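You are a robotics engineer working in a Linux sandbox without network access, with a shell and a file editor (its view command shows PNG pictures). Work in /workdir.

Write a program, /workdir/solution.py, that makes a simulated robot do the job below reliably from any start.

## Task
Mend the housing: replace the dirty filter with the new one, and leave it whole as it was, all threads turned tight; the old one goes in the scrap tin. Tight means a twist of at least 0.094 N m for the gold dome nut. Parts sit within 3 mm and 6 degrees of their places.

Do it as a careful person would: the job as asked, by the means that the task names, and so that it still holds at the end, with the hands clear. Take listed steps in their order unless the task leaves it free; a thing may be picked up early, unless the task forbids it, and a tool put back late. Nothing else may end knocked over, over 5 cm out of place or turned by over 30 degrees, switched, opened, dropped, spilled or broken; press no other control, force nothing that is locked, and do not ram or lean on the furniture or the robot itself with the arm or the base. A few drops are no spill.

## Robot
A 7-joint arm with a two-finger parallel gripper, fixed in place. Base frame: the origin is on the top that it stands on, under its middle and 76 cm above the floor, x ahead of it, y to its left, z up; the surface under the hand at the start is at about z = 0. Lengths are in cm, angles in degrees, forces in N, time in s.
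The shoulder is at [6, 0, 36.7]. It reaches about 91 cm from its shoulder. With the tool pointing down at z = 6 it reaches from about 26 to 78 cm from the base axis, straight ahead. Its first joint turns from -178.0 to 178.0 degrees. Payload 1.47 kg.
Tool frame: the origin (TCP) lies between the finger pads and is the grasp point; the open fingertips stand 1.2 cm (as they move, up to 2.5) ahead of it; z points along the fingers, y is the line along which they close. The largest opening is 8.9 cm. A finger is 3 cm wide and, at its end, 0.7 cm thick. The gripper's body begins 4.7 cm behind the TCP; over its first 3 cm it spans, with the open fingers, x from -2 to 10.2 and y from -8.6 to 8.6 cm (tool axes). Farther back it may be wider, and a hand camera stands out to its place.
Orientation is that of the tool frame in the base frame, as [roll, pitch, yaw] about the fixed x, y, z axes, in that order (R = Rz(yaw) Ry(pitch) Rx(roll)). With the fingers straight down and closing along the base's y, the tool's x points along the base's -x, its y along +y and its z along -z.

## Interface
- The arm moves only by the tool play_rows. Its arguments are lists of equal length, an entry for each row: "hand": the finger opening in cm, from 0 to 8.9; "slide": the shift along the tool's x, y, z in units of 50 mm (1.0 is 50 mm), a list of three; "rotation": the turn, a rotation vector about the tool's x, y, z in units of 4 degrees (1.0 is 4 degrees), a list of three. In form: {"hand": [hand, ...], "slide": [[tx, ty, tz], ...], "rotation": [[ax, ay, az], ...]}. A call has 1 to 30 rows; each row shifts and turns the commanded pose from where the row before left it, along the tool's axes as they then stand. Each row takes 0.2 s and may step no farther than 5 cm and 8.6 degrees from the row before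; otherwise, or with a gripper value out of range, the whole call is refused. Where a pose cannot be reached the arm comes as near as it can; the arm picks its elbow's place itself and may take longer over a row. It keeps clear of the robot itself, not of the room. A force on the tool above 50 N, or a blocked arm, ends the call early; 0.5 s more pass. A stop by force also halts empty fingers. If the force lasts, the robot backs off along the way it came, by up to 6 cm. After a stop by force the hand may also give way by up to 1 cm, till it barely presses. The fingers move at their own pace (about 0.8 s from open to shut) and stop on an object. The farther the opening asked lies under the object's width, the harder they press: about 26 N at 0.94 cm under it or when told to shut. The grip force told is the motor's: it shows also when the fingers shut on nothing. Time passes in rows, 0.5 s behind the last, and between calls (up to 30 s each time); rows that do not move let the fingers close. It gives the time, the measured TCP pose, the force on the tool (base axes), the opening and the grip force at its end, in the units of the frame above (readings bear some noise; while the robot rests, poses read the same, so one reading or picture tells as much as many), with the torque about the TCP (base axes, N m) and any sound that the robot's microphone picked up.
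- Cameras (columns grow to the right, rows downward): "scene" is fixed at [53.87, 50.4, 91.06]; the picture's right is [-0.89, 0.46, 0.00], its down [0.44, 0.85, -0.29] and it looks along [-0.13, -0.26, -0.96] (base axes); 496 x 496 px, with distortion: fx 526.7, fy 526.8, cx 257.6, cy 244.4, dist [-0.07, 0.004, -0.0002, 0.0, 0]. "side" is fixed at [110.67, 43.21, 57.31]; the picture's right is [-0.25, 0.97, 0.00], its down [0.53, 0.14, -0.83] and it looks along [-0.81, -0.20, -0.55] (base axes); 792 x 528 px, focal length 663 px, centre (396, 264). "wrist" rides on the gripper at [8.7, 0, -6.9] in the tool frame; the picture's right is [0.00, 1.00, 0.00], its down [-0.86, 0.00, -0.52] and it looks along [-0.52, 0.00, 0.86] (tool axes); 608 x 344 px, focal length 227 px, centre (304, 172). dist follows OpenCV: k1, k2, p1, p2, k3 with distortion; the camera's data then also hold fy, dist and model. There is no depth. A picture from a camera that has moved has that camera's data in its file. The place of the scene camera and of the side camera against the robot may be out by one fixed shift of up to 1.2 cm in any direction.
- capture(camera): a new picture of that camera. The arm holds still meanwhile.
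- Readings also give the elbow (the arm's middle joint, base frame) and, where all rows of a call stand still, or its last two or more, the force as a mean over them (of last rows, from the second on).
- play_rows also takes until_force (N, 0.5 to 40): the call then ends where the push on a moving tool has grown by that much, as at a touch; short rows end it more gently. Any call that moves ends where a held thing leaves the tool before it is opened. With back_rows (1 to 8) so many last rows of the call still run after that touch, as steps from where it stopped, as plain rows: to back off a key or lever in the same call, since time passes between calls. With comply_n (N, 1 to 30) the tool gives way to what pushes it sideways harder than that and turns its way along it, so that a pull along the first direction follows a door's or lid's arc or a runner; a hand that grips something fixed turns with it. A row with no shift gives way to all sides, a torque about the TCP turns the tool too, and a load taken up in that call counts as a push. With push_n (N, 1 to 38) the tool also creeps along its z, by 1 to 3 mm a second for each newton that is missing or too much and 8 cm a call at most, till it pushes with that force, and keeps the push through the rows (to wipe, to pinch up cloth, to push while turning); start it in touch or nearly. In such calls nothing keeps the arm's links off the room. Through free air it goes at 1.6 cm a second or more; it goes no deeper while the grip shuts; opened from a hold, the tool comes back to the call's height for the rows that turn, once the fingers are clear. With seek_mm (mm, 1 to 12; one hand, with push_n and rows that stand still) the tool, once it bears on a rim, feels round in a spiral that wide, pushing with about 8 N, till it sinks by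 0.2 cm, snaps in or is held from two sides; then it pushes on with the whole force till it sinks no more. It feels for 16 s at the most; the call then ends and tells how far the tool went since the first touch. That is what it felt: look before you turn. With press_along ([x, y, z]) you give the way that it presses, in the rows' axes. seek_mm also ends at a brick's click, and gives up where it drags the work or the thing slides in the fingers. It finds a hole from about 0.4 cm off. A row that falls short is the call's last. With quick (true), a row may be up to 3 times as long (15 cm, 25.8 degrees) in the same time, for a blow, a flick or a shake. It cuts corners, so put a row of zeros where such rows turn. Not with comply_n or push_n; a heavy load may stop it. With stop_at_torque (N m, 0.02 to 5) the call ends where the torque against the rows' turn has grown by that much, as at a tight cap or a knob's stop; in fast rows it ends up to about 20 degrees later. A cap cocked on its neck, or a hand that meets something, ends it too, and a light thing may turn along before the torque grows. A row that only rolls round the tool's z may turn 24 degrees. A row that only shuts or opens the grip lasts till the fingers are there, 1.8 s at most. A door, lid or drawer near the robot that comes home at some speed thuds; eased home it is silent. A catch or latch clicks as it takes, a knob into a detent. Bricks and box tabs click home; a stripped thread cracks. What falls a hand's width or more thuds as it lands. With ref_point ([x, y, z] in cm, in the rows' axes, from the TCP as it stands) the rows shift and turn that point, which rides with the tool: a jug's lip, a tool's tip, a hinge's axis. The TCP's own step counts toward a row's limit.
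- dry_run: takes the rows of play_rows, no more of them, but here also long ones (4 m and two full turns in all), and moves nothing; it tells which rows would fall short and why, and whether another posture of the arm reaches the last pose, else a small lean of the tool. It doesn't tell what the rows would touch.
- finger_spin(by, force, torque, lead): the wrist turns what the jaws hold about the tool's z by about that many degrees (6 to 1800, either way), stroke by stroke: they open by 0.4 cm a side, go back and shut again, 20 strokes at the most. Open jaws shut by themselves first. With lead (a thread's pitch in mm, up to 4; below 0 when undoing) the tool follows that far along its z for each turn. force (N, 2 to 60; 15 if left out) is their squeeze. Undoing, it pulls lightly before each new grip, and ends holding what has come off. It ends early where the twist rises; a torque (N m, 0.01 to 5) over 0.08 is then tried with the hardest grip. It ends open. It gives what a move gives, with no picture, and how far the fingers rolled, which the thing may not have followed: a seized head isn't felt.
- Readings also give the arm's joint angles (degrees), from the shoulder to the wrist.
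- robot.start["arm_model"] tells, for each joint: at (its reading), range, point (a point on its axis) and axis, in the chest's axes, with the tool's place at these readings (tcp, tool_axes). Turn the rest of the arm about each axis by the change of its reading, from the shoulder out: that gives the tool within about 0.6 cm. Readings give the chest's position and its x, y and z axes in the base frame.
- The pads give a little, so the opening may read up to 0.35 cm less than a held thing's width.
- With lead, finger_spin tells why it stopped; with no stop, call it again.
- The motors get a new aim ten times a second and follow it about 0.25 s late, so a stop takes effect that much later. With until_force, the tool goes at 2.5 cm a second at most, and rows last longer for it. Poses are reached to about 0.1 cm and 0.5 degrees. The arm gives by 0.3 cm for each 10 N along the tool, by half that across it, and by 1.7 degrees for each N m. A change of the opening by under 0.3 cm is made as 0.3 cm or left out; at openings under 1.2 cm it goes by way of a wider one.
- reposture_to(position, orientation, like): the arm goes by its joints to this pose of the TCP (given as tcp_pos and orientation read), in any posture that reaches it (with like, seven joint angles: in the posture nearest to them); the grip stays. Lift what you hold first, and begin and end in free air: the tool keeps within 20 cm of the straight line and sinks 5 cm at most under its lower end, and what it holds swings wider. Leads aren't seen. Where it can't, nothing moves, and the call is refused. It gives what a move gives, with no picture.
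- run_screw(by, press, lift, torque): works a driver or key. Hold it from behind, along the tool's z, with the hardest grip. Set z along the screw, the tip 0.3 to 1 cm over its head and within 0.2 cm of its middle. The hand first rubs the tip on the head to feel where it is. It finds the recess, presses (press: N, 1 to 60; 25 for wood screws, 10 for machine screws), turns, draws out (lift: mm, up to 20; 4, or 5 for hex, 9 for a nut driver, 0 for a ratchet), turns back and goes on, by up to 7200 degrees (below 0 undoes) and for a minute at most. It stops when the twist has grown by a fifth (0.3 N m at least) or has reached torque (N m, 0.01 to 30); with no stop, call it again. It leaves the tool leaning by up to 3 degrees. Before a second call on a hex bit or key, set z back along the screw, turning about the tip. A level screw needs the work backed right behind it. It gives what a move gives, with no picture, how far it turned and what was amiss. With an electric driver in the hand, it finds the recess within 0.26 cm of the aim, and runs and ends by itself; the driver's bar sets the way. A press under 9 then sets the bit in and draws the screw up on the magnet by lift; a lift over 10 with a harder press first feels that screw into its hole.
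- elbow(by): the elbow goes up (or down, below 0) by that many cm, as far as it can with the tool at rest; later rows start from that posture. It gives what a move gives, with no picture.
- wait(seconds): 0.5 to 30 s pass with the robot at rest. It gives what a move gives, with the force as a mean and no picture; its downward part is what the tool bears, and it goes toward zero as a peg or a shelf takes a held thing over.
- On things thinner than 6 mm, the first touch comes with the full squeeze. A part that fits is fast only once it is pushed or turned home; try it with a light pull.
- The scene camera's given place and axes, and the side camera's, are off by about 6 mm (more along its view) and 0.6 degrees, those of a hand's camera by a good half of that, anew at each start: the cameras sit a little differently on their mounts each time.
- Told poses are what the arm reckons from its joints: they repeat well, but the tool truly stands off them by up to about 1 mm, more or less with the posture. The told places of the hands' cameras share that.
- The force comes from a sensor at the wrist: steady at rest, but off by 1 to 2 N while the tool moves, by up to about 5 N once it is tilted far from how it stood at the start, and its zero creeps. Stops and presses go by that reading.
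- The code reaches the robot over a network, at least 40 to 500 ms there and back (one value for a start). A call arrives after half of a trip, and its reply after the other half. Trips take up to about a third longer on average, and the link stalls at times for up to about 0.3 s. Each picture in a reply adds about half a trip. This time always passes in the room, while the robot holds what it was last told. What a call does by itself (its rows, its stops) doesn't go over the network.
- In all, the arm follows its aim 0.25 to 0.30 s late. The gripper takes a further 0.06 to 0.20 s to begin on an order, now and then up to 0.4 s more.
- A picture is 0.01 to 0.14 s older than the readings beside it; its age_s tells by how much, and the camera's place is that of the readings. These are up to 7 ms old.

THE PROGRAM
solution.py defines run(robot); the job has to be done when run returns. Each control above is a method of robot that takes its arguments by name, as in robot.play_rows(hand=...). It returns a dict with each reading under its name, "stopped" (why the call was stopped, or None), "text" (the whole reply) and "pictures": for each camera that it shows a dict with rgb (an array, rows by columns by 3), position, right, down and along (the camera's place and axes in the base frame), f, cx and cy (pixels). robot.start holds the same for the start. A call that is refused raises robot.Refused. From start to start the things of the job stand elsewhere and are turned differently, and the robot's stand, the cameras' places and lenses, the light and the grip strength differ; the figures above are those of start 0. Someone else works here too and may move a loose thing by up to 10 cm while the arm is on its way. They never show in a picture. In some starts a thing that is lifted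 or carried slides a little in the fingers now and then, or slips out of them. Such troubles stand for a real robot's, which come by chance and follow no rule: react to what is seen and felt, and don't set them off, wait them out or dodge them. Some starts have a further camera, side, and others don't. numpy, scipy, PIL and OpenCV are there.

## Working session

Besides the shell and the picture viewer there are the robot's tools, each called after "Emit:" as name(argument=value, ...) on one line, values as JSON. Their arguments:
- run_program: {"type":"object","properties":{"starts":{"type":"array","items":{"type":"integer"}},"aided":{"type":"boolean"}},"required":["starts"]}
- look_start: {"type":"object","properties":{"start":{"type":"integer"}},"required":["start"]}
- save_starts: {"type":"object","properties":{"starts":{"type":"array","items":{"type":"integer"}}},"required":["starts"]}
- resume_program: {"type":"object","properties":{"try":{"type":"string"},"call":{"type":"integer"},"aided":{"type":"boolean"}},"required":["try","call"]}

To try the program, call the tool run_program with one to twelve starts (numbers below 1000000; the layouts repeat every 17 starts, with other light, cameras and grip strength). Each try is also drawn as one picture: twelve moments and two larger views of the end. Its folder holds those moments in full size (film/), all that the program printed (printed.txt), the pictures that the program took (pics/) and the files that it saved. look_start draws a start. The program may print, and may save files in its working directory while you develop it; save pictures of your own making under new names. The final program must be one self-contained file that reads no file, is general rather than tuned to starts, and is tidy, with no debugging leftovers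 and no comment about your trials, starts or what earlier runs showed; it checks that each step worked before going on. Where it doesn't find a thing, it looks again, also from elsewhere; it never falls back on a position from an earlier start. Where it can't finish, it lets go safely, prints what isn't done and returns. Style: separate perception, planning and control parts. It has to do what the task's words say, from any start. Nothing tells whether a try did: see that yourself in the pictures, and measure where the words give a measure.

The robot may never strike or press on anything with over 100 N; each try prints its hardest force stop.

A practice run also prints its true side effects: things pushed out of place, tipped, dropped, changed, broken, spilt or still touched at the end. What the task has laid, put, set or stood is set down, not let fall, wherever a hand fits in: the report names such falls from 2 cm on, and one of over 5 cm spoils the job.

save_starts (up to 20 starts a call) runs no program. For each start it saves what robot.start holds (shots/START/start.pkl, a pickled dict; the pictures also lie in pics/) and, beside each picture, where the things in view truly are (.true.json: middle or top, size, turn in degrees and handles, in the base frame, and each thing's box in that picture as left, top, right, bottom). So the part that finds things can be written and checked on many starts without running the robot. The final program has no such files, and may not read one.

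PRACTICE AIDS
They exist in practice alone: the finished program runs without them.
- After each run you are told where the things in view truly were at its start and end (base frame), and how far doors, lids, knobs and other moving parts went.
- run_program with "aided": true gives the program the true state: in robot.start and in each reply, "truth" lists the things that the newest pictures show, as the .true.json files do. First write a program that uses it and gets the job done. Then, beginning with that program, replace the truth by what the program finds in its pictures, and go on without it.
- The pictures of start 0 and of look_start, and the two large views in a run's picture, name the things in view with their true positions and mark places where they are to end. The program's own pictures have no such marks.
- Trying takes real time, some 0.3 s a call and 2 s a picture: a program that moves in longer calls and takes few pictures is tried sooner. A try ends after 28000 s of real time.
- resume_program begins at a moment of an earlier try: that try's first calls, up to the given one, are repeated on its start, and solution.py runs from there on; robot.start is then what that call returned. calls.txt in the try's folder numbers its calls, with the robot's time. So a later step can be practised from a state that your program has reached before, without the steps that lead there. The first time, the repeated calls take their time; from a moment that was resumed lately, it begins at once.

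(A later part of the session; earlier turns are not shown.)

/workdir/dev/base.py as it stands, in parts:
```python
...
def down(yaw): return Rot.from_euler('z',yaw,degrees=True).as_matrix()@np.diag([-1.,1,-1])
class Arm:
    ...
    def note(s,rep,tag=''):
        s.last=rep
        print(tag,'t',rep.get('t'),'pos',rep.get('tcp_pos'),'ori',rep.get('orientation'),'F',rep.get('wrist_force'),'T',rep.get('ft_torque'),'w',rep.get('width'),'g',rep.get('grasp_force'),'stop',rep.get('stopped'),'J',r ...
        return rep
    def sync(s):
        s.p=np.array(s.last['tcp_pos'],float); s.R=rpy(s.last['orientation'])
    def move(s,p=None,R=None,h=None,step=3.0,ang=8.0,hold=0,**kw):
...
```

Emit:
run_program(starts=[4], aided=true)

```text
start 4: the program ran to its end; ended at 223 s after 33 calls; force stops 0; side effects: none; picture: runs/003_start4/film.png
truly, at the start (base frame, cm): new filter middle [33.0, 25.4, 3.2], turned -91.0 degrees; filter housing cap middle [41.2, 19.0, 6.6], turned 180.0 degrees; gold dome nut middle [44.8, 19.0, 8.2], turned 180.0 degrees; gold dome nut middle [37.6, 19.0, 8.2], turned 180.0 degrees; scrap top [64.3, 24.0, 1.6], turned 180.0 degrees; filter leaflet middle [44.0, -4.0, 13.3], turned 180.0 degrees; engine side cover middle [47.4, 19.0, 4.9], turned 180.0 degrees; filter parts board middle [44.0, 20.0, 0.7], turned 180.0 degrees; scrap tin middle [64.3, 24.0, 2.7], turned 180.0 degrees
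truly, at the end (base frame, cm): new filter middle [33.0, 25.4, 3.2], turned -91.0 degrees; filter housing cap middle [41.2, 18.9, 6.6], turned -180.0 degrees; gold dome nut middle [44.8, 18.9, 8.2], turned -180.0 degrees; gold dome nut middle [37.6, 18.9, 8.9], turned 150.0 degrees; scrap top [64.3, 24.0, 1.6], turned 180.0 degrees; filter parts board middle [44.0, 20.0, 0.7], turned 180.0 degrees; engine side cover middle [47.4, 18.9, 4.9], turned -180.0 degrees; filter leaflet middle [44.0, -4.0, 13.3], turned 180.0 degrees; scrap tin middle [64.3, 24.0, 2.7], turned 180.0 degrees
rokes: 5
   TRUTH {'name': 'filter housing cap', 'centre': [41.2, 19.0, 6.6], 'size': [9.0, 5.2, 1.6], 'yaw': 180.0, 'tilt': 0, 'foot_top_z': [5.8, 7.5]}
   TRUTH {'name': 'gold dome nut', 'centre': [44.8, 19.0, 8.2], 'size': [1.3, 1.5, 1.6], 'yaw': -180.0, 'tilt': 0, 'foot_top_z': [7.4, 9.0]}
   TRUTH {'name': 'gold dome nut', 'centre': [37.6, 19.0, 8.4], 'size': [1.3, 1.5, 1.6], 'yaw': 150.0, 'tilt': 0, 'foot_top_z': [7.6, 9.2]}
spin t 164.1 pos [37.62, 18.95, 10.58] ori [180.0, -0.4, -179.8] F [-0.4, 0.1, -0.1] T [-0.01, -0.06, 0.02] w 2.16 g 0.1 stop None J [-15.1, 13.9, 42.0, 148.8, -23.9, 22.9, -131.9] []
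t: 164.1
tcp_pos: [37.62, 18.95, 10.58]
orientation: [180.0, -0.4, -179.8]
wrist_force: [-0.4, 0.1, -0.1]
mean force: [-0.37, 0.07, -0.04]
ft_torque: [-0.01, -0.06, 0.02]
width: 2.16
grasp_force: 0.1
joint angles: [-15.1, 13.9, 42.0, 148.8, -23.9, 22.9, -131.9]
elbow: [17.39, 0.61, 64.2]
chest position: [-0.0, -0.0, 36.71]
chest axes: [[1.0, 0.0, 0.0], [0.0, 1.0, 0.0], [0.0, 0.0, 1.0]]
fingers rolled: -720.0
strokes: 5
   TRUTH {'name': 'filter housing cap', 'centre': [41.2, 18.9, 6.6], 'size': [9.0, 5.2, 1.6], 'yaw': -180.0, 'tilt': 0, 'foot_top_z': [5.8, 7.5]}
   TRUTH {'name': 'gold dome nut', 'centre': [44.8, 19.0, 8.2], 'size': [1.3, 1.5, 1.6], 'yaw': -180.0, 'tilt': 0, 'foot_top_z': [7.4, 9.0]}
   TRUTH {'name': 'gold dome nut', 'centre': [37.6, 18.9, 8.7], 'size': [1.3, 1.5, 1.6], 'yaw': 150.0, 'tilt': 0, 'foot_top_z': [7.9, 9.5]}
spin t 222.7 pos [37.6, 18.98, 10.84] ori [-179.5, -0.8, -179.5] F [-0.2, 0.1, -0.5] T [-0.03, -0.03, 0.0] w 2.16 g 0.0 stop None J [-14.4, 13.3, 41.8, 148.5, -22.4, 24.0, -133.2] []
t: 222.7
tcp_pos: [37.6, 18.98, 10.84]
orientation: [-179.5, -0.8, -179.5]
wrist_force: [-0.2, 0.1, -0.5]
mean force: [-0.25, 0.22, -0.4]
ft_torque: [-0.03, -0.03, 0.0]
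width: 2.16
grasp_force: 0.0
joint angles: [-14.4, 13.3, 41.8, 148.5, -22.4, 24.0, -133.2]
elbow: [17.1, 0.79, 64.31]
chest position: [-0.0, -0.0, 36.71]
chest axes: [[1.0, 0.0, 0.0], [0.0, 1.0, 0.0], [0.0, 0.0, 1.0]]
fingers rolled: -720.0
strokes: 5
   TRUTH {'name': 'filter housing cap', 'centre': [41.2, 18.9, 6.6], 'size': [9.0, 5.2, 1.6], 'yaw': -180.0, 'tilt': 0, 'foot_top_z': [5.8, 7.5]}
   TRUTH {'name': 'gold dome nut', 'centre': [44.8, 18.9, 8.2], 'size': [1.3, 1.5, 1.6], 'yaw': -180.0, 'tilt': 0, 'foot_top_z': [7.4, 9.0]}
   TRUTH {'name': 'gold dome nut', 'centre': [37.6, 18.9, 8.9], 'size': [1.3, 1.5, 1.6], 'yaw': 150.0, 'tilt': 0, 'foot_top_z': [8.1, 9.7]}
```

```bash
cd /workdir; cut -c1-260 $(ls -d runs/* | tail -1)/printed.txt | grep -v "^chest\|^elbow\|^joint"
```

```text
move t 1.3 pos [36.96, 15.04, 35.85] ori [180.0, 0.0, 179.9] F [-0.1, 0.0, 0.1] T [-0.01, -0.01, 0.0] w 8.87 g 0.1 stop None J [57.7, -29.2, -26.8, 136.1, -13.5, 70.9, -141.6] []
move t 4.5 pos [29.98, 18.04, 30.05] ori [-179.9, 0.1, 90.0] F [0.1, 0.2, 0.4] T [-0.03, 0.01, 0.0] w 8.87 g 0.0 stop None J [40.7, -32.7, -3.4, 151.0, -2.1, 61.7, -51.2] []
move t 7.8 pos [28.99, 17.03, 5.02] ori [-179.9, 0.1, 90.0] F [0.2, 0.5, 0.0] T [-0.08, 0.03, 0.0] w 8.87 g 0.0 stop None J [38.5, 14.5, -0.6, 164.0, 4.9, 1.6, -56.9] []
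move t 10.8 pos [29.0, 17.01, 2.44] ori [-180.0, 0.0, 90.0] F [-0.1, 0.2, 0.7] T [-0.01, -0.01, 0.01] w 8.87 g 0.3 stop stopped in row 11: the force on the tool changed by as much as was asked; the commanded pose now lies on the row's line, as far along as the
t: 10.8
tcp_pos: [29.0, 17.01, 2.44]
orientation: [-180.0, 0.0, 90.0]
wrist_force: [-0.1, 0.2, 0.7]
ft_torque: [-0.01, -0.01, 0.01]
width: 8.87
grasp_force: 0.3
stopped in row 11: the force on the tool changed by as much as was asked; the commanded pose now lies on the row's line, as far along as the tool got
move t 11.7 pos [29.01, 17.02, 4.98] ori [-180.0, 0.0, 90.0] F [0.0, 0.0, -0.1] T [0.0, -0.01, 0.01] w 8.87 g 0.1 stop None J [38.3, 14.6, -0.6, 164.0, 4.4, 1.5, -56.7] []
move t 13.8 pos [29.03, 17.05, 4.99] ori [-180.0, 0.0, 90.0] F [0.1, 0.0, 0.2] T [0.02, 0.01, 0.0] w 6.0 g 0.0 stop None J [38.2, 14.6, -0.5, 163.9, 4.4, 1.6, -56.7] []
move t 16.1 pos [29.04, 17.01, 3.31] ori [-180.0, 0.0, 90.0] F [0.0, 0.6, 1.3] T [-0.01, 0.0, 0.01] w 6.0 g 0.0 stop stopped in row 8: the force on the tool changed by as much as was asked; the commanded pose now lies on the row's line, as far along as the too
move t 17.0 pos [28.92, 16.97, 5.05] ori [-180.0, 0.0, 90.0] F [0.0, 0.1, 0.1] T [-0.01, 0.01, 0.0] w 6.0 g 0.0 stop None J [38.1, 14.5, -0.5, 164.2, 4.0, 1.4, -56.5] []
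move t 19.2 pos [28.96, 16.98, 5.05] ori [-180.0, 0.0, 90.0] F [0.0, 0.1, 0.0] T [-0.01, 0.02, 0.0] w 4.4 g 0.2 stop None J [38.0, 14.5, -0.5, 164.1, 4.1, 1.4, -56.5] []
move t 21.3 pos [29.06, 17.03, 3.57] ori [-180.0, 0.0, 90.0] F [0.2, 0.4, 0.8] T [-0.04, 0.03, 0.0] w 4.4 g 0.1 stop stopped in row 7: the force on the tool changed by as much as was asked; the commanded pose now lies on the row's line, as far along as the too
move t 22.2 pos [28.91, 16.98, 4.97] ori [-180.0, 0.0, 90.1] F [0.2, 0.3, -0.2] T [-0.04, 0.04, -0.01] w 4.4 g 0.1 stop None J [38.0, 14.6, -0.4, 164.2, 3.8, 1.2, -56.3] []
move t 24.4 pos [28.93, 16.99, 4.96] ori [-180.0, 0.0, 90.0] F [0.1, 0.3, -0.2] T [-0.04, 0.02, -0.01] w 2.99 g 0.1 stop None J [37.9, 14.7, -0.4, 164.1, 3.8, 1.2, -56.3] []
move t 26.3 pos [28.93, 16.94, 3.69] ori [-180.0, 0.0, 90.0] F [-0.1, 0.2, 1.1] T [-0.01, -0.01, -0.01] w 2.99 g 0.0 stop stopped in row 6: the force on the tool changed by as much as was asked; the commanded pose now lies on the row's line, as far along as th
move t 27.3 pos [28.94, 17.06, 5.02] ori [-180.0, 0.0, 90.1] F [0.0, 0.1, 0.0] T [-0.02, 0.0, 0.0] w 2.99 g 0.0 stop None J [38.0, 14.5, -0.4, 164.1, 3.5, 1.4, -56.0] []
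move t 29.4 pos [28.97, 17.06, 5.01] ori [-180.0, 0.0, 90.0] F [0.0, 0.2, 0.0] T [-0.03, 0.01, 0.0] w 1.28 g 0.1 stop None J [38.0, 14.5, -0.4, 164.0, 3.5, 1.5, -56.0] []
move t 31.4 pos [28.98, 17.02, 3.75] ori [-180.0, 0.0, 90.0] F [0.4, 0.1, 1.4] T [-0.03, 0.07, -0.02] w 1.28 g 0.0 stop stopped in row 6: the force on the tool changed by as much as was asked; the commanded pose now lies on the row's line, as far along as the 
move t 32.3 pos [28.97, 17.04, 4.97] ori [-180.0, 0.0, 90.1] F [0.1, 0.2, -0.4] T [-0.04, 0.03, 0.02] w 1.28 g 0.2 stop None J [37.8, 14.7, -0.3, 164.1, 3.3, 1.2, -55.9] []
move t 34.7 pos [28.97, 17.04, 4.96] ori [-180.0, 0.0, 90.1] F [0.1, 0.3, -0.4] T [-0.05, 0.02, 0.02] w 0.0 g 18.2 stop None J [37.8, 14.7, -0.3, 164.1, 3.3, 1.2, -55.9] []
move t 36.7 pos [29.02, 17.01, 3.64] ori [-180.0, 0.0, 90.1] F [0.1, 0.5, 0.3] T [-0.06, 0.0, -0.01] w 0.0 g 16.9 stop stopped in row 7: the force on the tool changed by as much as was asked; the commanded pose now lies on the row's line, as far along as the t
move t 37.6 pos [28.95, 17.03, 4.99] ori [-180.0, 0.0, 90.1] F [-0.2, -0.1, -0.1] T [0.02, -0.03, 0.01] w 0.0 g 18.5 stop None J [37.8, 14.6, -0.4, 164.1, 3.0, 1.3, -55.6] []
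move t 39.0 pos [28.94, 16.97, 14.02] ori [179.9, 0.0, 90.1] F [-0.8, 0.1, 0.1] T [-0.03, -0.11, 0.0] w 2.6 g 0.1 stop None J [39.1, -11.3, -2.9, 166.3, -1.4, 24.9, -52.5] []
move t 42.1 pos [37.58, 19.02, 13.98] ori [-179.9, -0.2, -179.9] F [-0.2, 0.1, -0.1] T [-0.02, -0.02, 0.0] w 2.6 g 0.1 stop None J [40.9, 3.2, -9.7, 149.7, 1.3, 27.3, -150.0] []
   TRUTH {'name': 'filter housing cap', 'centre': [41.2, 19.0, 6.6], 'size': [9.0, 5.2, 1.6], 'yaw': 180.0, 'tilt': 0, 'foot_top_z': [5.8, 7.5]}
   TRUTH {'name': 'gold dome nut', 'centre': [44.8, 19.0, 8.2], 'size': [1.3, 1.5, 1.6], 'yaw': 180.0, 'tilt': 0, 'foot_top_z': [7.4, 9.0]}
   TRUTH {'name': 'gold dome nut', 'centre': [37.6, 19.0, 8.2], 'size': [1.3, 1.5, 1.6], 'yaw': 180.0, 'tilt': 0, 'foot_top_z': [7.4, 9.0]}
move t 43.5 pos [37.6, 19.03, 10.11] ori [-180.0, -0.2, 179.9] F [0.1, 0.0, 0.3] T [0.0, 0.02, -0.01] w 2.6 g 0.1 stop None J [40.0, 10.9, -8.2, 149.7, 4.7, 19.8, -152.3] []
   TRUTH {'name': 'filter housing cap', 'centre': [41.2, 19.0, 6.6], 'size': [9.0, 5.2, 1.6], 'yaw': 180.0, 'tilt': 0, 'foot_top_z': [5.8, 7.5]}
   TRUTH {'name': 'gold dome nut', 'centre': [44.8, 19.0, 8.2], 'size': [1.3, 1.5, 1.6], 'yaw': 180.0, 'tilt': 0, 'foot_top_z': [7.4, 9.0]}
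   TRUTH {'name': 'gold dome nut', 'centre': [37.6, 19.0, 8.2], 'size': [1.3, 1.5, 1.6], 'yaw': 180.0, 'tilt': 0, 'foot_top_z': [7.4, 9.0]}
move t 45.5 pos [37.57, 19.01, 10.12] ori [-180.0, -0.1, 179.9] F [-0.1, 0.0, 0.0] T [0.0, -0.01, 0.0] w 1.48 g 23.1 stop None J [40.1, 10.8, -8.2, 149.8, 4.6, 19.7, -152.3] []
   TRUTH {'name': 'filter housing cap', 'centre': [41.2, 19.0, 6.6], 'size': [9.0, 5.2, 1.6], 'yaw': 180.0, 'tilt': 0, 'foot_top_z': [5.8, 7.5]}
   TRUTH {'name': 'gold dome nut', 'centre': [44.8, 19.0, 8.2], 'size': [1.3, 1.5, 1.6], 'yaw': 180.0, 'tilt': 0, 'foot_top_z': [7.4, 9.0]}
   TRUTH {'name': 'gold dome nut', 'centre': [37.6, 19.0, 8.2], 'size': [1.3, 1.5, 1.6], 'yaw': 180.0, 'tilt': 0, 'foot_top_z': [7.4, 9.0]}
spin t 105.5 pos [37.6, 18.97, 10.43] ori [179.7, -0.2, 179.9] F [0.2, 0.2, -0.2] T [-0.03, 0.02, 0.0] w 2.36 g 0.1 stop None J [8.0, 10.8, 21.0, 149.8, -10.2, 20.3, -141.7] []
t: 105.5
tcp_pos: [37.6, 18.97, 10.43]
orientation: [179.7, -0.2, 179.9]
wrist_force: [0.2, 0.2, -0.2]
mean force: [0.24, 0.25, -0.16]
ft_torque: [-0.03, 0.02, 0.0]
width: 2.36
grasp_force: 0.1
fingers rolled: -720.0
strokes: 5
   TRUTH {'name': 'filter housing cap', 'centre': [41.2, 19.0, 6.6], 'size': [9.0, 5.2, 1.6], 'yaw': 180.0, 'tilt': 0, 'foot_top_z': [5.8, 7.5]}
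   TRUTH {'name': 'gold dome nut', 'centre': [44.8, 19.0, 8.2], 'size': [1.3, 1.5, 1.6], 'yaw': -180.0, 'tilt': 0, 'foot_top_z': [7.4, 9.0]}
   TRUTH {'name': 'gold dome nut', 'centre': [37.6, 19.0, 8.4], 'size': [1.3, 1.5, 1.6], 'yaw': 150.0, 'tilt': 0, 'foot_top_z': [7.6, 9.2]}
spin t 164.1 pos [37.62, 18.95, 10.58] ori [180.0, -0.4, -179.8] F [-0.4, 0.1, -0.1] T [-0.01, -0.06, 0.02] w 2.16 g 0.1 stop None J [-15.1, 13.9, 42.0, 148.8, -23.9, 22.9, -131.9] []
t: 164.1
tcp_pos: [37.62, 18.95, 10.58]
orientation: [180.0, -0.4, -179.8]
wrist_force: [-0.4, 0.1, -0.1]
mean force: [-0.37, 0.07, -0.04]
ft_torque: [-0.01, -0.06, 0.02]
width: 2.16
grasp_force: 0.1
fingers rolled: -720.0
strokes: 5
   TRUTH {'name': 'filter housing cap', 'centre': [41.2, 18.9, 6.6], 'size': [9.0, 5.2, 1.6], 'yaw': -180.0, 'tilt': 0, 'foot_top_z': [5.8, 7.5]}
   TRUTH {'name': 'gold dome nut', 'centre': [44.8, 19.0, 8.2], 'size': [1.3, 1.5, 1.6], 'yaw': -180.0, 'tilt': 0, 'foot_top_z': [7.4, 9.0]}
   TRUTH {'name': 'gold dome nut', 'centre': [37.6, 18.9, 8.7], 'size': [1.3, 1.5, 1.6], 'yaw': 150.0, 'tilt': 0, 'foot_top_z': [7.9, 9.5]}
spin t 222.7 pos [37.6, 18.98, 10.84] ori [-179.5, -0.8, -179.5] F [-0.2, 0.1, -0.5] T [-0.03, -0.03, 0.0] w 2.16 g 0.0 stop None J [-14.4, 13.3, 41.8, 148.5, -22.4, 24.0, -133.2] []
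t: 222.7
tcp_pos: [37.6, 18.98, 10.84]
orientation: [-179.5, -0.8, -179.5]
wrist_force: [-0.2, 0.1, -0.5]
mean force: [-0.25, 0.22, -0.4]
ft_torque: [-0.03, -0.03, 0.0]
width: 2.16
grasp_force: 0.0
fingers rolled: -720.0
strokes: 5
   TRUTH {'name': 'filter housing cap', 'centre': [41.2, 18.9, 6.6], 'size': [9.0, 5.2, 1.6], 'yaw': -180.0, 'tilt': 0, 'foot_top_z': [5.8, 7.5]}
   TRUTH {'name': 'gold dome nut', 'centre': [44.8, 18.9, 8.2], 'size': [1.3, 1.5, 1.6], 'yaw': -180.0, 'tilt': 0, 'foot_top_z': [7.4, 9.0]}
   TRUTH {'name': 'gold dome nut', 'centre': [37.6, 18.9, 8.9], 'size': [1.3, 1.5, 1.6], 'yaw': 150.0, 'tilt': 0, 'foot_top_z': [8.1, 9.7]}
```

```bash
cd /workdir; cat >> dev/base.py <<'EOF'
def tr(rep,*names):
    for t in rep['truth'] if isinstance(rep['truth'],list) else rep['truth']['things']:
        if any(n in t['name'] for n in names): print('   T',t['name'],t.get('centre'),t.get('yaw'),t.get('tilt'),t.get('foot_top_z'),t.get('size'))
def extra(r):
    print('   >>',' | '.join(l for l in r['text'].split('\n') if l.split(':')[0] not in ('t','tcp_pos','orientation','wrist_force','ft_torque','width','grasp_force','joint angles','elbow','chest position','chest axes')))
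EOF
sed -i "s/,'J',rep.get('joint angles'),list(rep.get('pictures',{})))/,'J7',rep.get('joint angles',[0])[-1])/; s/'stop',rep.get('stopped')/'stop',(rep.get('stopped') or '')[:60]/" dev/base.py
cat > dev/e3.py <<'EOF'
def run(robot):
    a=Arm(robot); shots=[]
    def shot():
        rep=robot.capture(camera='wrist'); shots.append(rep); tr(rep,'nut','dirty')
    for i in range(3):
        r=robot.finger_spin(by=-720,force=30,lead=-1.25); a.note(r,'spin'); extra(r); shot()
        if r['width']<1.6: break
    a.sync(); a.h=0.3
    a.move(a.p+[0,0,3]); shot()
    a.move([37.6,19,14],down(-90)); shot()
    a.move([40,21,12],down(-90)); shot()
    pickle.dump(shots,open('shots.pkl','wb'))
EOF
cat dev/base.py dev/e3.py > solution.py; tail -3 runs/003_start4/calls.txt
```

```text
31 164.3 s capture
32 222.7 s finger_spin
33 222.9 s capture
```

Emit:
resume_program(try="003_start4", call=32, aided=true)

```text
start 4: the program ran to its end; ended at 248 s after 8 calls; force stops 0; side effects: of nut is still touched; picture: runs/004_start4/film.png
truly, at the start (base frame, cm): new filter middle [33.0, 25.4, 3.2], turned -91.0 degrees; filter housing cap middle [41.2, 19.0, 6.6], turned 180.0 degrees; gold dome nut middle [44.8, 19.0, 8.2], turned 180.0 degrees; gold dome nut middle [37.6, 19.0, 8.2], turned 180.0 degrees; scrap top [64.3, 24.0, 1.6], turned 180.0 degrees; filter leaflet middle [44.0, -4.0, 13.3], turned 180.0 degrees; engine side cover middle [47.4, 19.0, 4.9], turned 180.0 degrees; filter parts board middle [44.0, 20.0, 0.7], turned 180.0 degrees; scrap tin middle [64.3, 24.0, 2.7], turned 180.0 degrees
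truly, at the end (base frame, cm): new filter middle [33.0, 25.4, 3.2], turned -91.0 degrees; filter housing cap middle [41.1, 19.0, 6.6], turned -180.0 degrees; gold dome nut middle [44.7, 19.0, 8.2], turned -180.0 degrees; gold dome nut middle [40.0, 21.1, 10.2], turned -120.0 degrees; scrap top [64.3, 24.0, 1.6], turned 180.0 degrees; filter parts board middle [44.0, 20.0, 0.7], turned 180.0 degrees; engine side cover middle [47.4, 19.0, 4.9], turned -180.0 degrees; filter leaflet middle [44.0, -4.0, 13.3], turned 180.0 degrees; scrap tin middle [64.3, 24.0, 2.7], turned 180.0 degrees
spin t 240.2 pos [37.59, 19.0, 11.42] ori [179.9, -0.6, -129.5] F [-0.1, 0.4, -0.3] T [-0.08, -0.01, 0.01] w 1.33 g 22.7 stop it has come off its thread and is still held J7 -175.2
   >> fingers rolled: -230.0 | strokes: 2 | stopped: it has come off its thread and is still held
   T gold dome nut [44.7, 19.0, 8.2] -180.0 0 [7.4, 9.0] [1.3, 1.5, 1.6]
   T gold dome nut [37.5, 19.0, 9.6] 20.0 2 [8.7, 10.4] [1.3, 1.5, 1.6]
move t 241.5 pos [37.56, 19.0, 14.44] ori [179.9, -0.6, -129.5] F [0.2, 0.4, -0.4] T [-0.06, 0.04, 0.02] w 1.33 g 22.8 stop  J7 -175.3
   T gold dome nut [44.7, 19.0, 8.2] -180.0 0 [7.4, 9.0] [1.3, 1.5, 1.6]
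   T gold dome nut [37.5, 19.0, 12.6] 20.0 2 [11.8, 13.4] [1.3, 1.5, 1.6]
move t 246.1 pos [37.51, 19.04, 14.09] ori [-179.8, -0.3, 90.0] F [0.0, 0.1, -0.3] T [-0.02, -0.01, 0.01] w 1.33 g 23.6 stop  J7 -52.1
   T gold dome nut [44.7, 19.0, 8.2] -180.0 0 [7.4, 9.0] [1.3, 1.5, 1.6]
   T gold dome nut [37.5, 19.1, 12.2] -120.0 1 [11.4, 13.0] [1.3, 1.5, 1.6]
move t 247.7 pos [40.05, 21.04, 12.09] ori [-179.8, -0.2, 90.2] F [0.1, 0.3, -0.2] T [-0.06, 0.0, 0.02] w 1.33 g 22.6 stop  J7 -39.0
   T gold dome nut [44.7, 19.0, 8.2] -180.0 0 [7.4, 9.0] [1.3, 1.5, 1.6]
   T gold dome nut [40.0, 21.1, 10.2] -120.0 1 [9.4, 11.0] [1.3, 1.5, 1.6]
```

```bash
cd /workdir; cat > dev/e4.py <<'EOF'
def T(rep,name):
    return [t for t in rep['truth'] if name in t['name']]
def run(robot):
    a=Arm(robot); shots=[]; a.h=0.3
    def shot(tag=''):
        rep=robot.capture(camera='wrist'); rep['tag']=tag; rep['tcp']=a.last; shots.append(rep); tr(rep,'nut','dirty','cap'); return rep
    a.move([28,14,14],down(-90))
    a.move([28,14,4.6]); shot('nut held low')
    r=a.move([28,14,3.0],until_force=3,step=0.2)
    a.move(h=2.6,hold=3); shot('nut down')
    a.move([28,14,8]); shot('nut down high')
    a.move([28,14,14])
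    a.move([44.75,19,14],down(-90))
    a.move([44.75,19,10.15],down(-30)) if 0 else None
    a.move([44.75,19,14],down(-30))
    a.move([44.75,19,10.15]); shot('nut2')
    for i in range(3):
        r=robot.finger_spin(by=-1800,force=30,lead=-1.25); a.note(r,'spin'); extra(r); shot()
        if r['width']<1.6: break
    a.sync(); a.h=0.3
    a.move(a.p+[0,0,3]); shot()
    a.move([24,14,14],down(-90))
    a.move([24,14,4.6]); shot('nut held low')
    r=a.move([24,14,3.0],until_force=3,step=0.2)
    a.move(h=2.6,hold=3); shot('nut down')
    a.move([24,14,14]); shot()
    a.move([41.1,19,14],down(-90),h=7); shot('cap')
    a.move([41.1,19,14],down(0),h=7); shot('cap')
    a.move([41.1,19,8.3]); shot('cap low')
    a.move(h=4.0,hold=4); shot('cap held')
    a.move([41.1,19,10.5],step=0.4); shot('cap lifted')
    a.move([41.1,19,14]); shot('cap lifted')
    a.move([25,22,14],down(-90)); shot()
    a.move([25,22,4.6]); shot()
    r=a.move([25,22,3.0],until_force=3,step=0.2)
    a.move(h=7,hold=3); shot('cap down')
    a.move([25,22,14]); shot()
    a.move([41.1,19,14],down(-90),h=7); shot('open')
    a.move([41.1,19,14],down(0),h=7); shot('open')
    pickle.dump(shots,open('shots.pkl','wb'))
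EOF
cat dev/base.py dev/e4.py > solution.py; tail -3 runs/004_start4/calls.txt
```

```text
38 246.4 s capture
39 247.7 s play_rows
40 247.9 s capture
```

Emit:
resume_program(try="004_start4", call=39, aided=true)

```text
start 4: the program ran to its end; ended at 485 s after 54 calls; force stops 0; side effects: none; picture: runs/005_start4/film.png
truly, at the start (base frame, cm): new filter middle [33.0, 25.4, 3.2], turned -91.0 degrees; filter housing cap middle [41.2, 19.0, 6.6], turned 180.0 degrees; gold dome nut middle [44.8, 19.0, 8.2], turned 180.0 degrees; gold dome nut middle [37.6, 19.0, 8.2], turned 180.0 degrees; scrap top [64.3, 24.0, 1.6], turned 180.0 degrees; filter leaflet middle [44.0, -4.0, 13.3], turned 180.0 degrees; engine side cover middle [47.4, 19.0, 4.9], turned 180.0 degrees; filter parts board middle [44.0, 20.0, 0.7], turned 180.0 degrees; scrap tin middle [64.3, 24.0, 2.7], turned 180.0 degrees
truly, at the end (base frame, cm): new filter middle [40.1, 27.6, 3.2], turned -92.0 degrees; filter housing cap middle [49.1, 23.5, 6.6], turned 168.0 degrees; gold dome nut middle [31.4, 16.3, 2.0], turned 123.0 degrees; gold dome nut middle [31.7, 23.4, 2.0], turned -121.0 degrees; scrap top [71.4, 25.5, 1.6], turned 179.0 degrees; filter parts board middle [51.1, 22.0, 0.7], turned 179.0 degrees; engine side cover middle [55.2, 22.3, 4.9], turned 169.0 degrees; filter leaflet middle [44.0, -4.0, 13.3], turned 180.0 degrees; scrap tin middle [71.4, 25.5, 2.7], turned 179.0 degrees
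3.5, 6.6] 168.0 0 [5.8, 7.5] [9.0, 5.2, 1.6]
   T gold dome nut [31.4, 16.3, 2.0] 123.0 0 [1.2, 2.8] [1.3, 1.5, 1.6]
   T gold dome nut [31.7, 23.4, 2.0] -121.0 0 [1.2, 2.8] [1.3, 1.5, 1.6]
move t 470.8 pos [25.03, 21.95, 14.01] ori [180.0, -0.2, 89.8] F [-0.7, 0.4, 0.3] T [-0.07, -0.09, 0.01] w 4.0 g 0.0 stop  J7 -28.8
   T filter housing cap [49.1, 23.5, 6.6] 168.0 0 [5.8, 7.5] [9.0, 5.2, 1.6]
   T gold dome nut [31.4, 16.3, 2.0] 123.0 0 [1.2, 2.8] [1.3, 1.5, 1.6]
   T gold dome nut [31.7, 23.4, 2.0] -121.0 0 [1.2, 2.8] [1.3, 1.5, 1.6]
move t 472.7 pos [25.02, 22.03, 4.59] ori [180.0, -0.2, 90.0] F [-0.5, 0.4, 0.0] T [-0.07, -0.08, 0.02] w 4.0 g 0.2 stop  J7 -80.1
   T filter housing cap [49.1, 23.5, 6.6] 168.0 0 [5.8, 7.5] [9.0, 5.2, 1.6]
   T gold dome nut [31.4, 16.3, 2.0] 123.0 0 [1.2, 2.8] [1.3, 1.5, 1.6]
   T gold dome nut [31.7, 23.4, 2.0] -121.0 0 [1.2, 2.8] [1.3, 1.5, 1.6]
move t 475.1 pos [24.97, 21.96, 3.59] ori [179.9, -0.1, 89.9] F [-0.3, 0.0, 1.0] T [-0.04, -0.02, 0.01] w 4.0 g 0.1 stop stopped in row 7: the force on the tool changed by as much a J7 -91.8
move t 477.1 pos [24.97, 21.96, 3.59] ori [179.9, -0.1, 89.9] F [0.0, 0.2, -0.1] T [-0.03, 0.0, 0.01] w 7.0 g 0.0 stop  J7 -91.9
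   T filter housing cap [49.1, 23.5, 6.6] 168.0 0 [5.8, 7.5] [9.0, 5.2, 1.6]
   T gold dome nut [31.4, 16.3, 2.0] 123.0 0 [1.2, 2.8] [1.3, 1.5, 1.6]
   T gold dome nut [31.7, 23.4, 2.0] -121.0 0 [1.2, 2.8] [1.3, 1.5, 1.6]
move t 479.1 pos [25.04, 22.05, 14.0] ori [-179.9, -0.2, 89.9] F [-0.7, 0.1, 0.1] T [-0.03, -0.12, 0.0] w 7.0 g 0.1 stop  J7 -18.7
   T filter housing cap [49.1, 23.5, 6.6] 168.0 0 [5.8, 7.5] [9.0, 5.2, 1.6]
   T gold dome nut [31.4, 16.3, 2.0] 123.0 0 [1.2, 2.8] [1.3, 1.5, 1.6]
   T gold dome nut [31.7, 23.4, 2.0] -121.0 0 [1.2, 2.8] [1.3, 1.5, 1.6]
move t 481.4 pos [41.11, 19.07, 13.98] ori [-179.8, -0.2, 90.1] F [-0.3, 0.4, 0.0] T [-0.08, -0.05, 0.01] w 7.0 g 0.1 stop  J7 -41.8
   T filter housing cap [49.1, 23.5, 6.6] 168.0 0 [5.8, 7.5] [9.0, 5.2, 1.6]
   T gold dome nut [31.4, 16.3, 2.0] 123.0 0 [1.2, 2.8] [1.3, 1.5, 1.6]
   T gold dome nut [31.7, 23.4, 2.0] -121.0 0 [1.2, 2.8] [1.3, 1.5, 1.6]
move t 484.9 pos [41.15, 19.04, 14.01] ori [179.9, 0.0, -179.8] F [0.0, 0.1, 0.0] T [-0.04, 0.0, 0.02] w 7.0 g 0.0 stop  J7 -117.4
   T filter housing cap [49.1, 23.5, 6.6] 168.0 0 [5.8, 7.5] [9.0, 5.2, 1.6]
   T gold dome nut [31.4, 16.3, 2.0] 123.0 0 [1.2, 2.8] [1.3, 1.5, 1.6]
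   T gold dome nut [31.7, 23.4, 2.0] -121.0 0 [1.2, 2.8] [1.3, 1.5, 1.6]
```

```bash
cd /workdir; d=$(ls -d runs/* | tail -1); head -45 $d/printed.txt | cut -c1-170; cat > dev/sheet.py <<'EOF'
import pickle,cv2,numpy as np,sys
d=sys.argv[1]; idx=[int(i) for i in sys.argv[2].split(',')]; cols=int(sys.argv[3]); box=[int(i) for i in sys.argv[4].split(',')] if len(sys.argv)>4 else [0,0,608,344]; z=float(sys.argv[5]) if len(sys.argv)>5 else 1
S=pickle.load(open(d+'/shots.pkl','rb'))
ims=[]
for i in idx:
    im=S[i]['pictures']['wrist']['rgb'][box[1]:box[3],box[0]:box[2],::-1]
    im=cv2.resize(im,None,fx=z,fy=z,interpolation=cv2.INTER_CUBIC).copy(); cv2.putText(im,f"{i} {S[i].get('tag','')}",(3,15),0,0.5,(0,255,0),1); ims.append(im)
while len(ims)%cols: ims.append(np.zeros_like(ims[0]))
cv2.imwrite('v/a.png',np.vstack([np.hstack(ims[i:i+cols]) for i in range(0,len(ims),cols)]))
EOF
python3 dev/sheet.py $d 0,1,2,9,10,12,13,15,17,18,19,20 4 190,90,420,280 1.8
```

```text
move t 249.4 pos [27.91, 14.05, 13.96] ori [179.7, 0.1, 89.8] F [0.2, 0.1, -0.3] T [-0.02, 0.05, 0.02] w 1.28 g 23.1 stop  J7 -82.2
move t 251.5 pos [27.94, 13.99, 4.53] ori [179.9, 0.2, 89.8] F [-0.2, 0.2, -0.3] T [-0.05, -0.03, 0.02] w 1.28 g 22.9 stop  J7 -24.5
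   T filter housing cap [41.1, 19.0, 6.6] -180.0 0 [5.8, 7.5] [9.0, 5.2, 1.6]
   T gold dome nut [44.7, 19.0, 8.2] -180.0 0 [7.4, 9.0] [1.3, 1.5, 1.6]
   T gold dome nut [27.9, 14.0, 2.7] -120.0 1 [1.9, 3.5] [1.3, 1.5, 1.6]
move t 253.6 pos [27.93, 13.91, 3.84] ori [179.8, 0.2, 89.8] F [-0.1, 0.3, -0.2] T [-0.06, -0.01, 0.03] w 1.28 g 23.3 stop stopped in row 5: the force on the tool changed
move t 255.4 pos [27.94, 13.91, 3.84] ori [179.8, 0.2, 89.8] F [0.0, 0.3, -0.1] T [-0.05, 0.0, 0.03] w 2.64 g 0.1 stop  J7 -23.1
   T filter housing cap [41.1, 19.0, 6.6] -180.0 0 [5.8, 7.5] [9.0, 5.2, 1.6]
   T gold dome nut [44.7, 19.0, 8.2] -180.0 0 [7.4, 9.0] [1.3, 1.5, 1.6]
   T gold dome nut [27.9, 13.9, 2.0] -120.0 0 [1.2, 2.8] [1.3, 1.5, 1.6]
move t 256.9 pos [27.92, 14.01, 8.02] ori [179.9, 0.2, 89.8] F [0.1, 0.1, 0.0] T [-0.02, 0.01, 0.0] w 2.64 g 0.0 stop  J7 -46.9
   T filter housing cap [41.1, 19.0, 6.6] -180.0 0 [5.8, 7.5] [9.0, 5.2, 1.6]
   T gold dome nut [44.7, 19.0, 8.2] -180.0 0 [7.4, 9.0] [1.3, 1.5, 1.6]
   T gold dome nut [27.9, 13.9, 2.0] -120.0 0 [1.2, 2.8] [1.3, 1.5, 1.6]
move t 258.5 pos [27.94, 14.09, 14.01] ori [179.7, 0.1, 89.9] F [0.1, 0.4, 0.1] T [-0.08, 0.0, 0.02] w 2.64 g 0.0 stop  J7 -72.7
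move t 260.5 pos [44.75, 19.01, 13.98] ori [-180.0, 0.2, 89.8] F [-0.4, 0.4, -0.3] T [-0.07, -0.06, 0.01] w 2.64 g 0.0 stop  J7 -52.3
move t 262.9 pos [44.77, 19.03, 14.03] ori [180.0, 0.0, 150.3] F [-0.1, 0.2, 0.1] T [-0.03, -0.03, 0.01] w 2.64 g 0.0 stop  J7 -108.7
move t 264.2 pos [44.67, 19.05, 10.11] ori [-179.9, -0.1, 150.1] F [0.0, 0.6, 0.2] T [-0.09, 0.0, 0.01] w 2.64 g 0.1 stop  J7 -102.5
   T filter housing cap [41.1, 19.0, 6.6] -180.0 0 [5.8, 7.5] [9.0, 5.2, 1.6]
   T gold dome nut [44.7, 19.0, 8.2] -180.0 0 [7.4, 9.0] [1.3, 1.5, 1.6]
   T gold dome nut [27.9, 13.9, 2.0] -120.0 0 [1.2, 2.8] [1.3, 1.5, 1.6]
spin t 337.0 pos [44.68, 18.95, 10.39] ori [-179.5, 0.4, -139.9] F [-0.1, 0.3, 0.4] T [-0.05, -0.02, 0.01] w 2.16 g 0.1 stop  J7 -163.9
   >> mean force: [-0.19, 0.37, 0.27] | fingers rolled: -970.0 | strokes: 6
   T filter housing cap [41.1, 19.0, 6.6] 180.0 0 [5.8, 7.5] [9.0, 5.2, 1.6]
   T gold dome nut [44.7, 19.0, 8.5] 70.0 0 [7.7, 9.3] [1.3, 1.5, 1.6]
   T gold dome nut [27.9, 13.9, 2.0] -120.0 0 [1.2, 2.8] [1.3, 1.5, 1.6]
spin t 408.9 pos [44.65, 18.96, 10.77] ori [-179.3, 0.7, -129.6] F [-0.3, 0.6, 0.4] T [-0.09, -0.03, 0.02] w 2.16 g 0.1 stop  J7 -173.4
   >> mean force: [-0.3, 0.45, 0.34] | fingers rolled: -910.0 | strokes: 6
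   T filter housing cap [41.1, 19.0, 6.6] 180.0 0 [5.8, 7.5] [9.0, 5.2, 1.6]
   T gold dome nut [44.7, 19.0, 8.8] -100.0 0 [8.1, 9.6] [1.3, 1.5, 1.6]
   T gold dome nut [27.9, 13.9, 2.0] -120.0 0 [1.2, 2.8] [1.3, 1.5, 1.6]
spin t 439.5 pos [44.65, 18.98, 11.36] ori [-179.7, 1.2, -139.8] F [-0.1, 0.2, -0.2] T [-0.03, -0.01, 0.02] w 1.28 g 22.7 stop it has come off its thread and is still hel
   >> fingers rolled: -350.0 | strokes: 3 | stopped: it has come off its thread and is still held
   T filter housing cap [41.1, 19.0, 6.6] 180.0 0 [5.8, 7.5] [9.0, 5.2, 1.6]
   T gold dome nut [44.7, 19.0, 9.5] -110.0 1 [8.7, 10.3] [1.3, 1.5, 1.6]
   T gold dome nut [27.9, 13.9, 2.0] -120.0 0 [1.2, 2.8] [1.3, 1.5, 1.6]
move t 440.7 pos [44.61, 19.01, 14.36] ori [-179.6, 1.2, -139.8] F [0.1, 0.4, -0.2] T [-0.08, 0.02, 0.01] w 1.28 g 22.7 stop  J7 -169.8
   T filter housing cap [41.1, 19.0, 6.6] 180.0 0 [5.8, 7.5] [9.0, 5.2, 1.6]
   T gold dome nut [44.7, 19.0, 12.4] -110.0 1 [11.6, 13.3] [1.3, 1.5, 1.6]
   T gold dome nut [27.9, 13.9, 2.0] -120.0 0 [1.2, 2.8] [1.3, 1.5, 1.6]
move t 445.5 pos [24.66, 14.09, 13.96] ori [-180.0, 0.2, 94.0] F [-0.4, 0.5, 0.0] T [-0.09, -0.05, 0.0] w 1.28 g 23.0 stop  J7 -34.9
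move t 447.7 pos [24.65, 14.04, 6.3] ori [-180.0, 0.2, 94.1] F [-0.1, 0.5, 0.1] T [-0.07, -0.02, 0.03] w 1.28 g 22.5 stop  J7 -81.3
   T filter housing cap [41.1, 19.0, 6.6] 180.0 0 [5.8, 7.5] [9.0, 5.2, 1.6]
   T gold dome nut [24.7, 13.9, 4.5] 124.0 0 [3.7, 5.3] [1.3, 1.5, 1.6]
   T gold dome nut [27.9, 13.9, 2.0] -120.0 0 [1.2, 2.8] [1.3, 1.5, 1.6]
```

View /workdir/v/a.png

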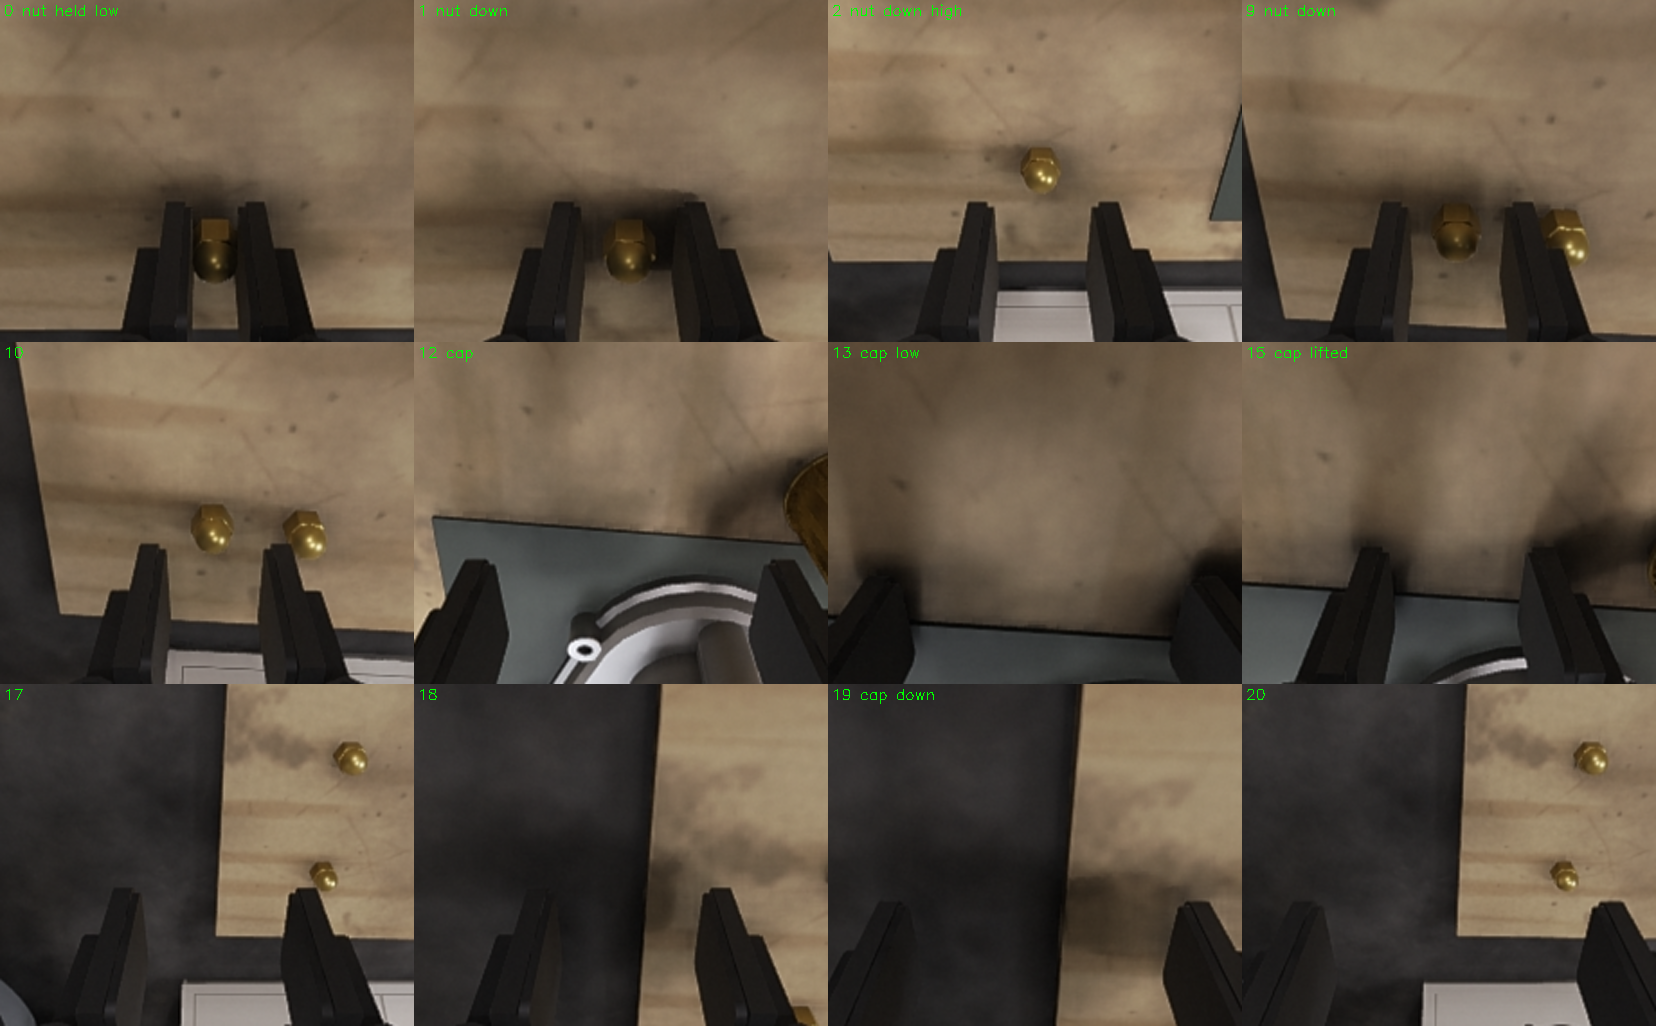

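```bash
cd /workdir; d=runs/005_start4; sed -n 45,85p $d/printed.txt | cut -c1-150 | grep -v "nut \[31\|nut \[27"; python3 -c "
import pickle
S=pickle.load(open('$d/shots.pkl','rb'))
for i in (8,9,10,11,12):
    print(i,[(t['name'][:14],t.get('centre'),t.get('yaw')) for t in S[i]['truth']]); print(S[i]['tcp']['joint angles'])
print(S[8]['tcp']['text'])
"
```

```text
move t 450.4 pos [24.58, 14.09, 4.77] ori [-180.0, 0.1, 94.1] F [0.2, 0.3, -0.3] T [-0.06, 0.04, 0.02] w 1.28 g 22.5 stop  J7 -114.7
move t 452.3 pos [24.59, 14.1, 4.77] ori [-180.0, 0.1, 94.1] F [0.1, 0.4, -0.1] T [-0.06, 0.02, 0.02] w 2.64 g 0.0 stop  J7 -114.7
   T filter housing cap [41.1, 19.0, 6.6] 180.0 0 [5.8, 7.5] [9.0, 5.2, 1.6]
   T gold dome nut [24.6, 14.0, 2.0] 124.0 0 [1.2, 2.8] [1.3, 1.5, 1.6]
move t 453.7 pos [24.63, 14.07, 7.01] ori [-180.0, 0.2, 94.1] F [-0.2, 0.1, 0.2] T [-0.03, -0.02, 0.01] w 2.64 g 0.1 stop  J7 -83.3
   T filter housing cap [41.1, 19.0, 6.6] 180.0 0 [5.8, 7.5] [9.0, 5.2, 1.6]
   T gold dome nut [24.6, 14.0, 2.0] 124.0 0 [1.2, 2.8] [1.3, 1.5, 1.6]
move t 456.0 pos [41.06, 20.1, 6.91] ori [-179.5, 0.4, 94.4] F [-7.2, -0.8, 0.1] T [-0.08, -0.11, 0.07] w 6.89 g 0.1 stop  J7 -92.2
   T filter housing cap [49.1, 21.8, 6.7] 175.0 1 [5.8, 7.6] [9.0, 5.2, 1.6]
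move t 459.5 pos [41.38, 20.24, 7.07] ori [-179.9, 0.1, -175.9] F [-0.3, -0.1, -0.1] T [0.01, -0.05, 0.02] w 6.95 g 0.0 stop  J7 -168.7
   T filter housing cap [49.1, 23.4, 6.6] 168.0 0 [5.8, 7.5] [9.0, 5.2, 1.6]
move t 461.8 pos [41.34, 20.24, 2.61] ori [-179.7, 0.7, -176.2] F [-12.4, -5.4, 34.2] T [-0.37, -0.19, 0.05] w 8.43 g 20.9 stop  J7 -170.9
   T filter housing cap [49.1, 23.4, 6.6] 168.0 0 [5.8, 7.5] [9.0, 5.2, 1.6]
move t 463.8 pos [41.35, 20.23, 2.59] ori [-179.8, 0.7, -176.2] F [-12.0, -5.6, 33.9] T [-0.33, -0.2, 0.05] w 8.48 g 20.7 stop  J7 -171.0
   T filter housing cap [49.1, 23.5, 6.6] 168.0 0 [5.8, 7.5] [9.0, 5.2, 1.6]
move t 466.2 pos [41.46, 20.25, 3.84] ori [180.0, 0.3, -176.1] F [-1.7, -0.9, 7.3] T [-0.09, -0.07, 0.02] w 3.4 g 2.4 stop  J7 -170.5
   T filter housing cap [49.1, 23.5, 6.6] 168.0 0 [5.8, 7.5] [9.0, 5.2, 1.6]
move t 467.3 pos [41.32, 20.23, 3.99] ori [179.9, 0.2, -176.2] F [-0.2, 0.3, 0.2] T [-0.05, -0.04, 0.01] w 4.0 g 0.0 stop stopped in row 1: the held t
   T filter housing cap [49.1, 23.5, 6.6] 168.0 0 [5.8, 7.5] [9.0, 5.2, 1.6]
move t 470.8 pos [25.03, 21.95, 14.01] ori [180.0, -0.2, 89.8] F [-0.7, 0.4, 0.3] T [-0.07, -0.09, 0.01] w 4.0 g 0.0 stop  J7 -28.8
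   T filter housing cap [49.1, 23.5, 6.6] 168.0 0 [5.8, 7.5] [9.0, 5.2, 1.6]
move t 472.7 pos [25.02, 22.03, 4.59] ori [180.0, -0.2, 90.0] F [-0.5, 0.4, 0.0] T [-0.07, -0.08, 0.02] w 4.0 g 0.2 stop  J7 -80.1
   T filter housing cap [49.1, 23.5, 6.6] 168.0 0 [5.8, 7.5] [9.0, 5.2, 1.6]
8 [('new filter', [33.0, 25.4, 3.2], -91.0), ('filter housing', [41.1, 19.0, 6.6], 180.0), ('gold dome nut', [24.7, 13.9, 4.5], 124.0), ('gold dome nut', [27.9, 13.9, 2.0], -120.0), ('scrap', None, 180.0), ('filter parts b', [44.0, 20.0, 0.7], 180.0), ('engine side co', [47.3, 19.0, 4.9], 180.0), ('filter leaflet', [44.0, -4.0, 13.3], 180.0), ('scrap tin', [64.3, 24.0, 2.7], 180.0)]
[-127.2, -6.8, 175.3, 172.7, 35.3, 0.8, -81.3]
9 [('new filter', [33.0, 25.4, 3.2], -91.0), ('filter housing', [41.1, 19.0, 6.6], 180.0), ('gold dome nut', [24.6, 14.0, 2.0], 124.0), ('gold dome nut', [27.9, 13.9, 2.0], -120.0), ('scrap', None, 180.0), ('filter parts b', [44.0, 20.0, 0.7], 180.0), ('engine side co', [47.3, 19.0, 4.9], 180.0), ('filter leaflet', [44.0, -4.0, 13.3], 180.0), ('scrap tin', [64.3, 24.0, 2.7], 180.0)]
[-120.6, -14.9, 176.5, 165.1, 76.6, 0.9, -114.7]
10 [('new filter', [33.0, 25.4, 3.2], -91.0), ('filter housing', [41.1, 19.0, 6.6], 180.0), ('gold dome nut', [24.6, 14.0, 2.0], 124.0), ('gold dome nut', [27.9, 13.9, 2.0], -120.0), ('scrap', None, 180.0), ('filter parts b', [44.0, 20.0, 0.7], 180.0), ('engine side co', [47.3, 19.0, 4.9], 180.0), ('filter leaflet', [44.0, -4.0, 13.3], 180.0), ('scrap tin', [64.3, 24.0, 2.7], 180.0)]
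[-100.1, -5.1, 149.5, 172.7, 38.8, 3.9, -83.3]
11 [('new filter', [40.1, 27.6, 3.2], -92.0), ('filter housing', [49.1, 21.8, 6.7], 175.0), ('gold dome nut', [31.4, 16.3, 2.0], 123.0), ('gold dome nut', [31.7, 23.3, 2.0], -121.0), ('scrap', None, 179.0), ('filter parts b', [51.1, 22.0, 0.7], 179.0), ('engine side co', [55.3, 21.3, 4.9], 176.0), ('filter leaflet', [44.0, -4.0, 13.3], 180.0), ('scrap tin', [71.3, 25.5, 2.7], 179.0)]
[-112.0, -26.5, 147.1, 139.3, 38.0, 23.1, -92.2]
12 [('new filter', [40.1, 27.6, 3.2], -92.0), ('filter housing', [49.1, 23.4, 6.6], 168.0), ('gold dome nut', [31.4, 16.3, 2.0], 123.0), ('gold dome nut', [31.7, 23.4, 2.0], -121.0), ('scrap', None, 179.0), ('filter parts b', [51.1, 22.0, 0.7], 179.0), ('engine side co', [55.2, 22.3, 4.9], 169.0), ('filter leaflet', [44.0, -4.0, 13.3], 180.0), ('scrap tin', [71.3, 25.5, 2.7], 179.0)]
[-130.4, -22.5, 163.3, 140.7, 19.6, 18.7, -168.7]
t: 447.7
tcp_pos: [24.65, 14.04, 6.3]
orientation: [-180.0, 0.2, 94.1]
wrist_force: [-0.1, 0.5, 0.1]
ft_torque: [-0.07, -0.02, 0.03]
width: 1.28
grasp_force: 22.5
joint angles: [-127.2, -6.8, 175.3, 172.7, 35.3, 0.8, -81.3]
elbow: [11.6, 6.7, 65.21]
out of reach, approached as far as the arm can: row 4 (row 4: joint 3 at its end (1 is at the shoulder); short by 1.8 cm and 0.0 degrees)
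joints allow a turn about the tool's z of: [280.0, -140.0]
chest position: [-0.0, -0.0, 36.71]
chest axes: [[1.0, 0.0, 0.0], [0.0, 1.0, 0.0], [0.0, 0.0, 1.0]]
```

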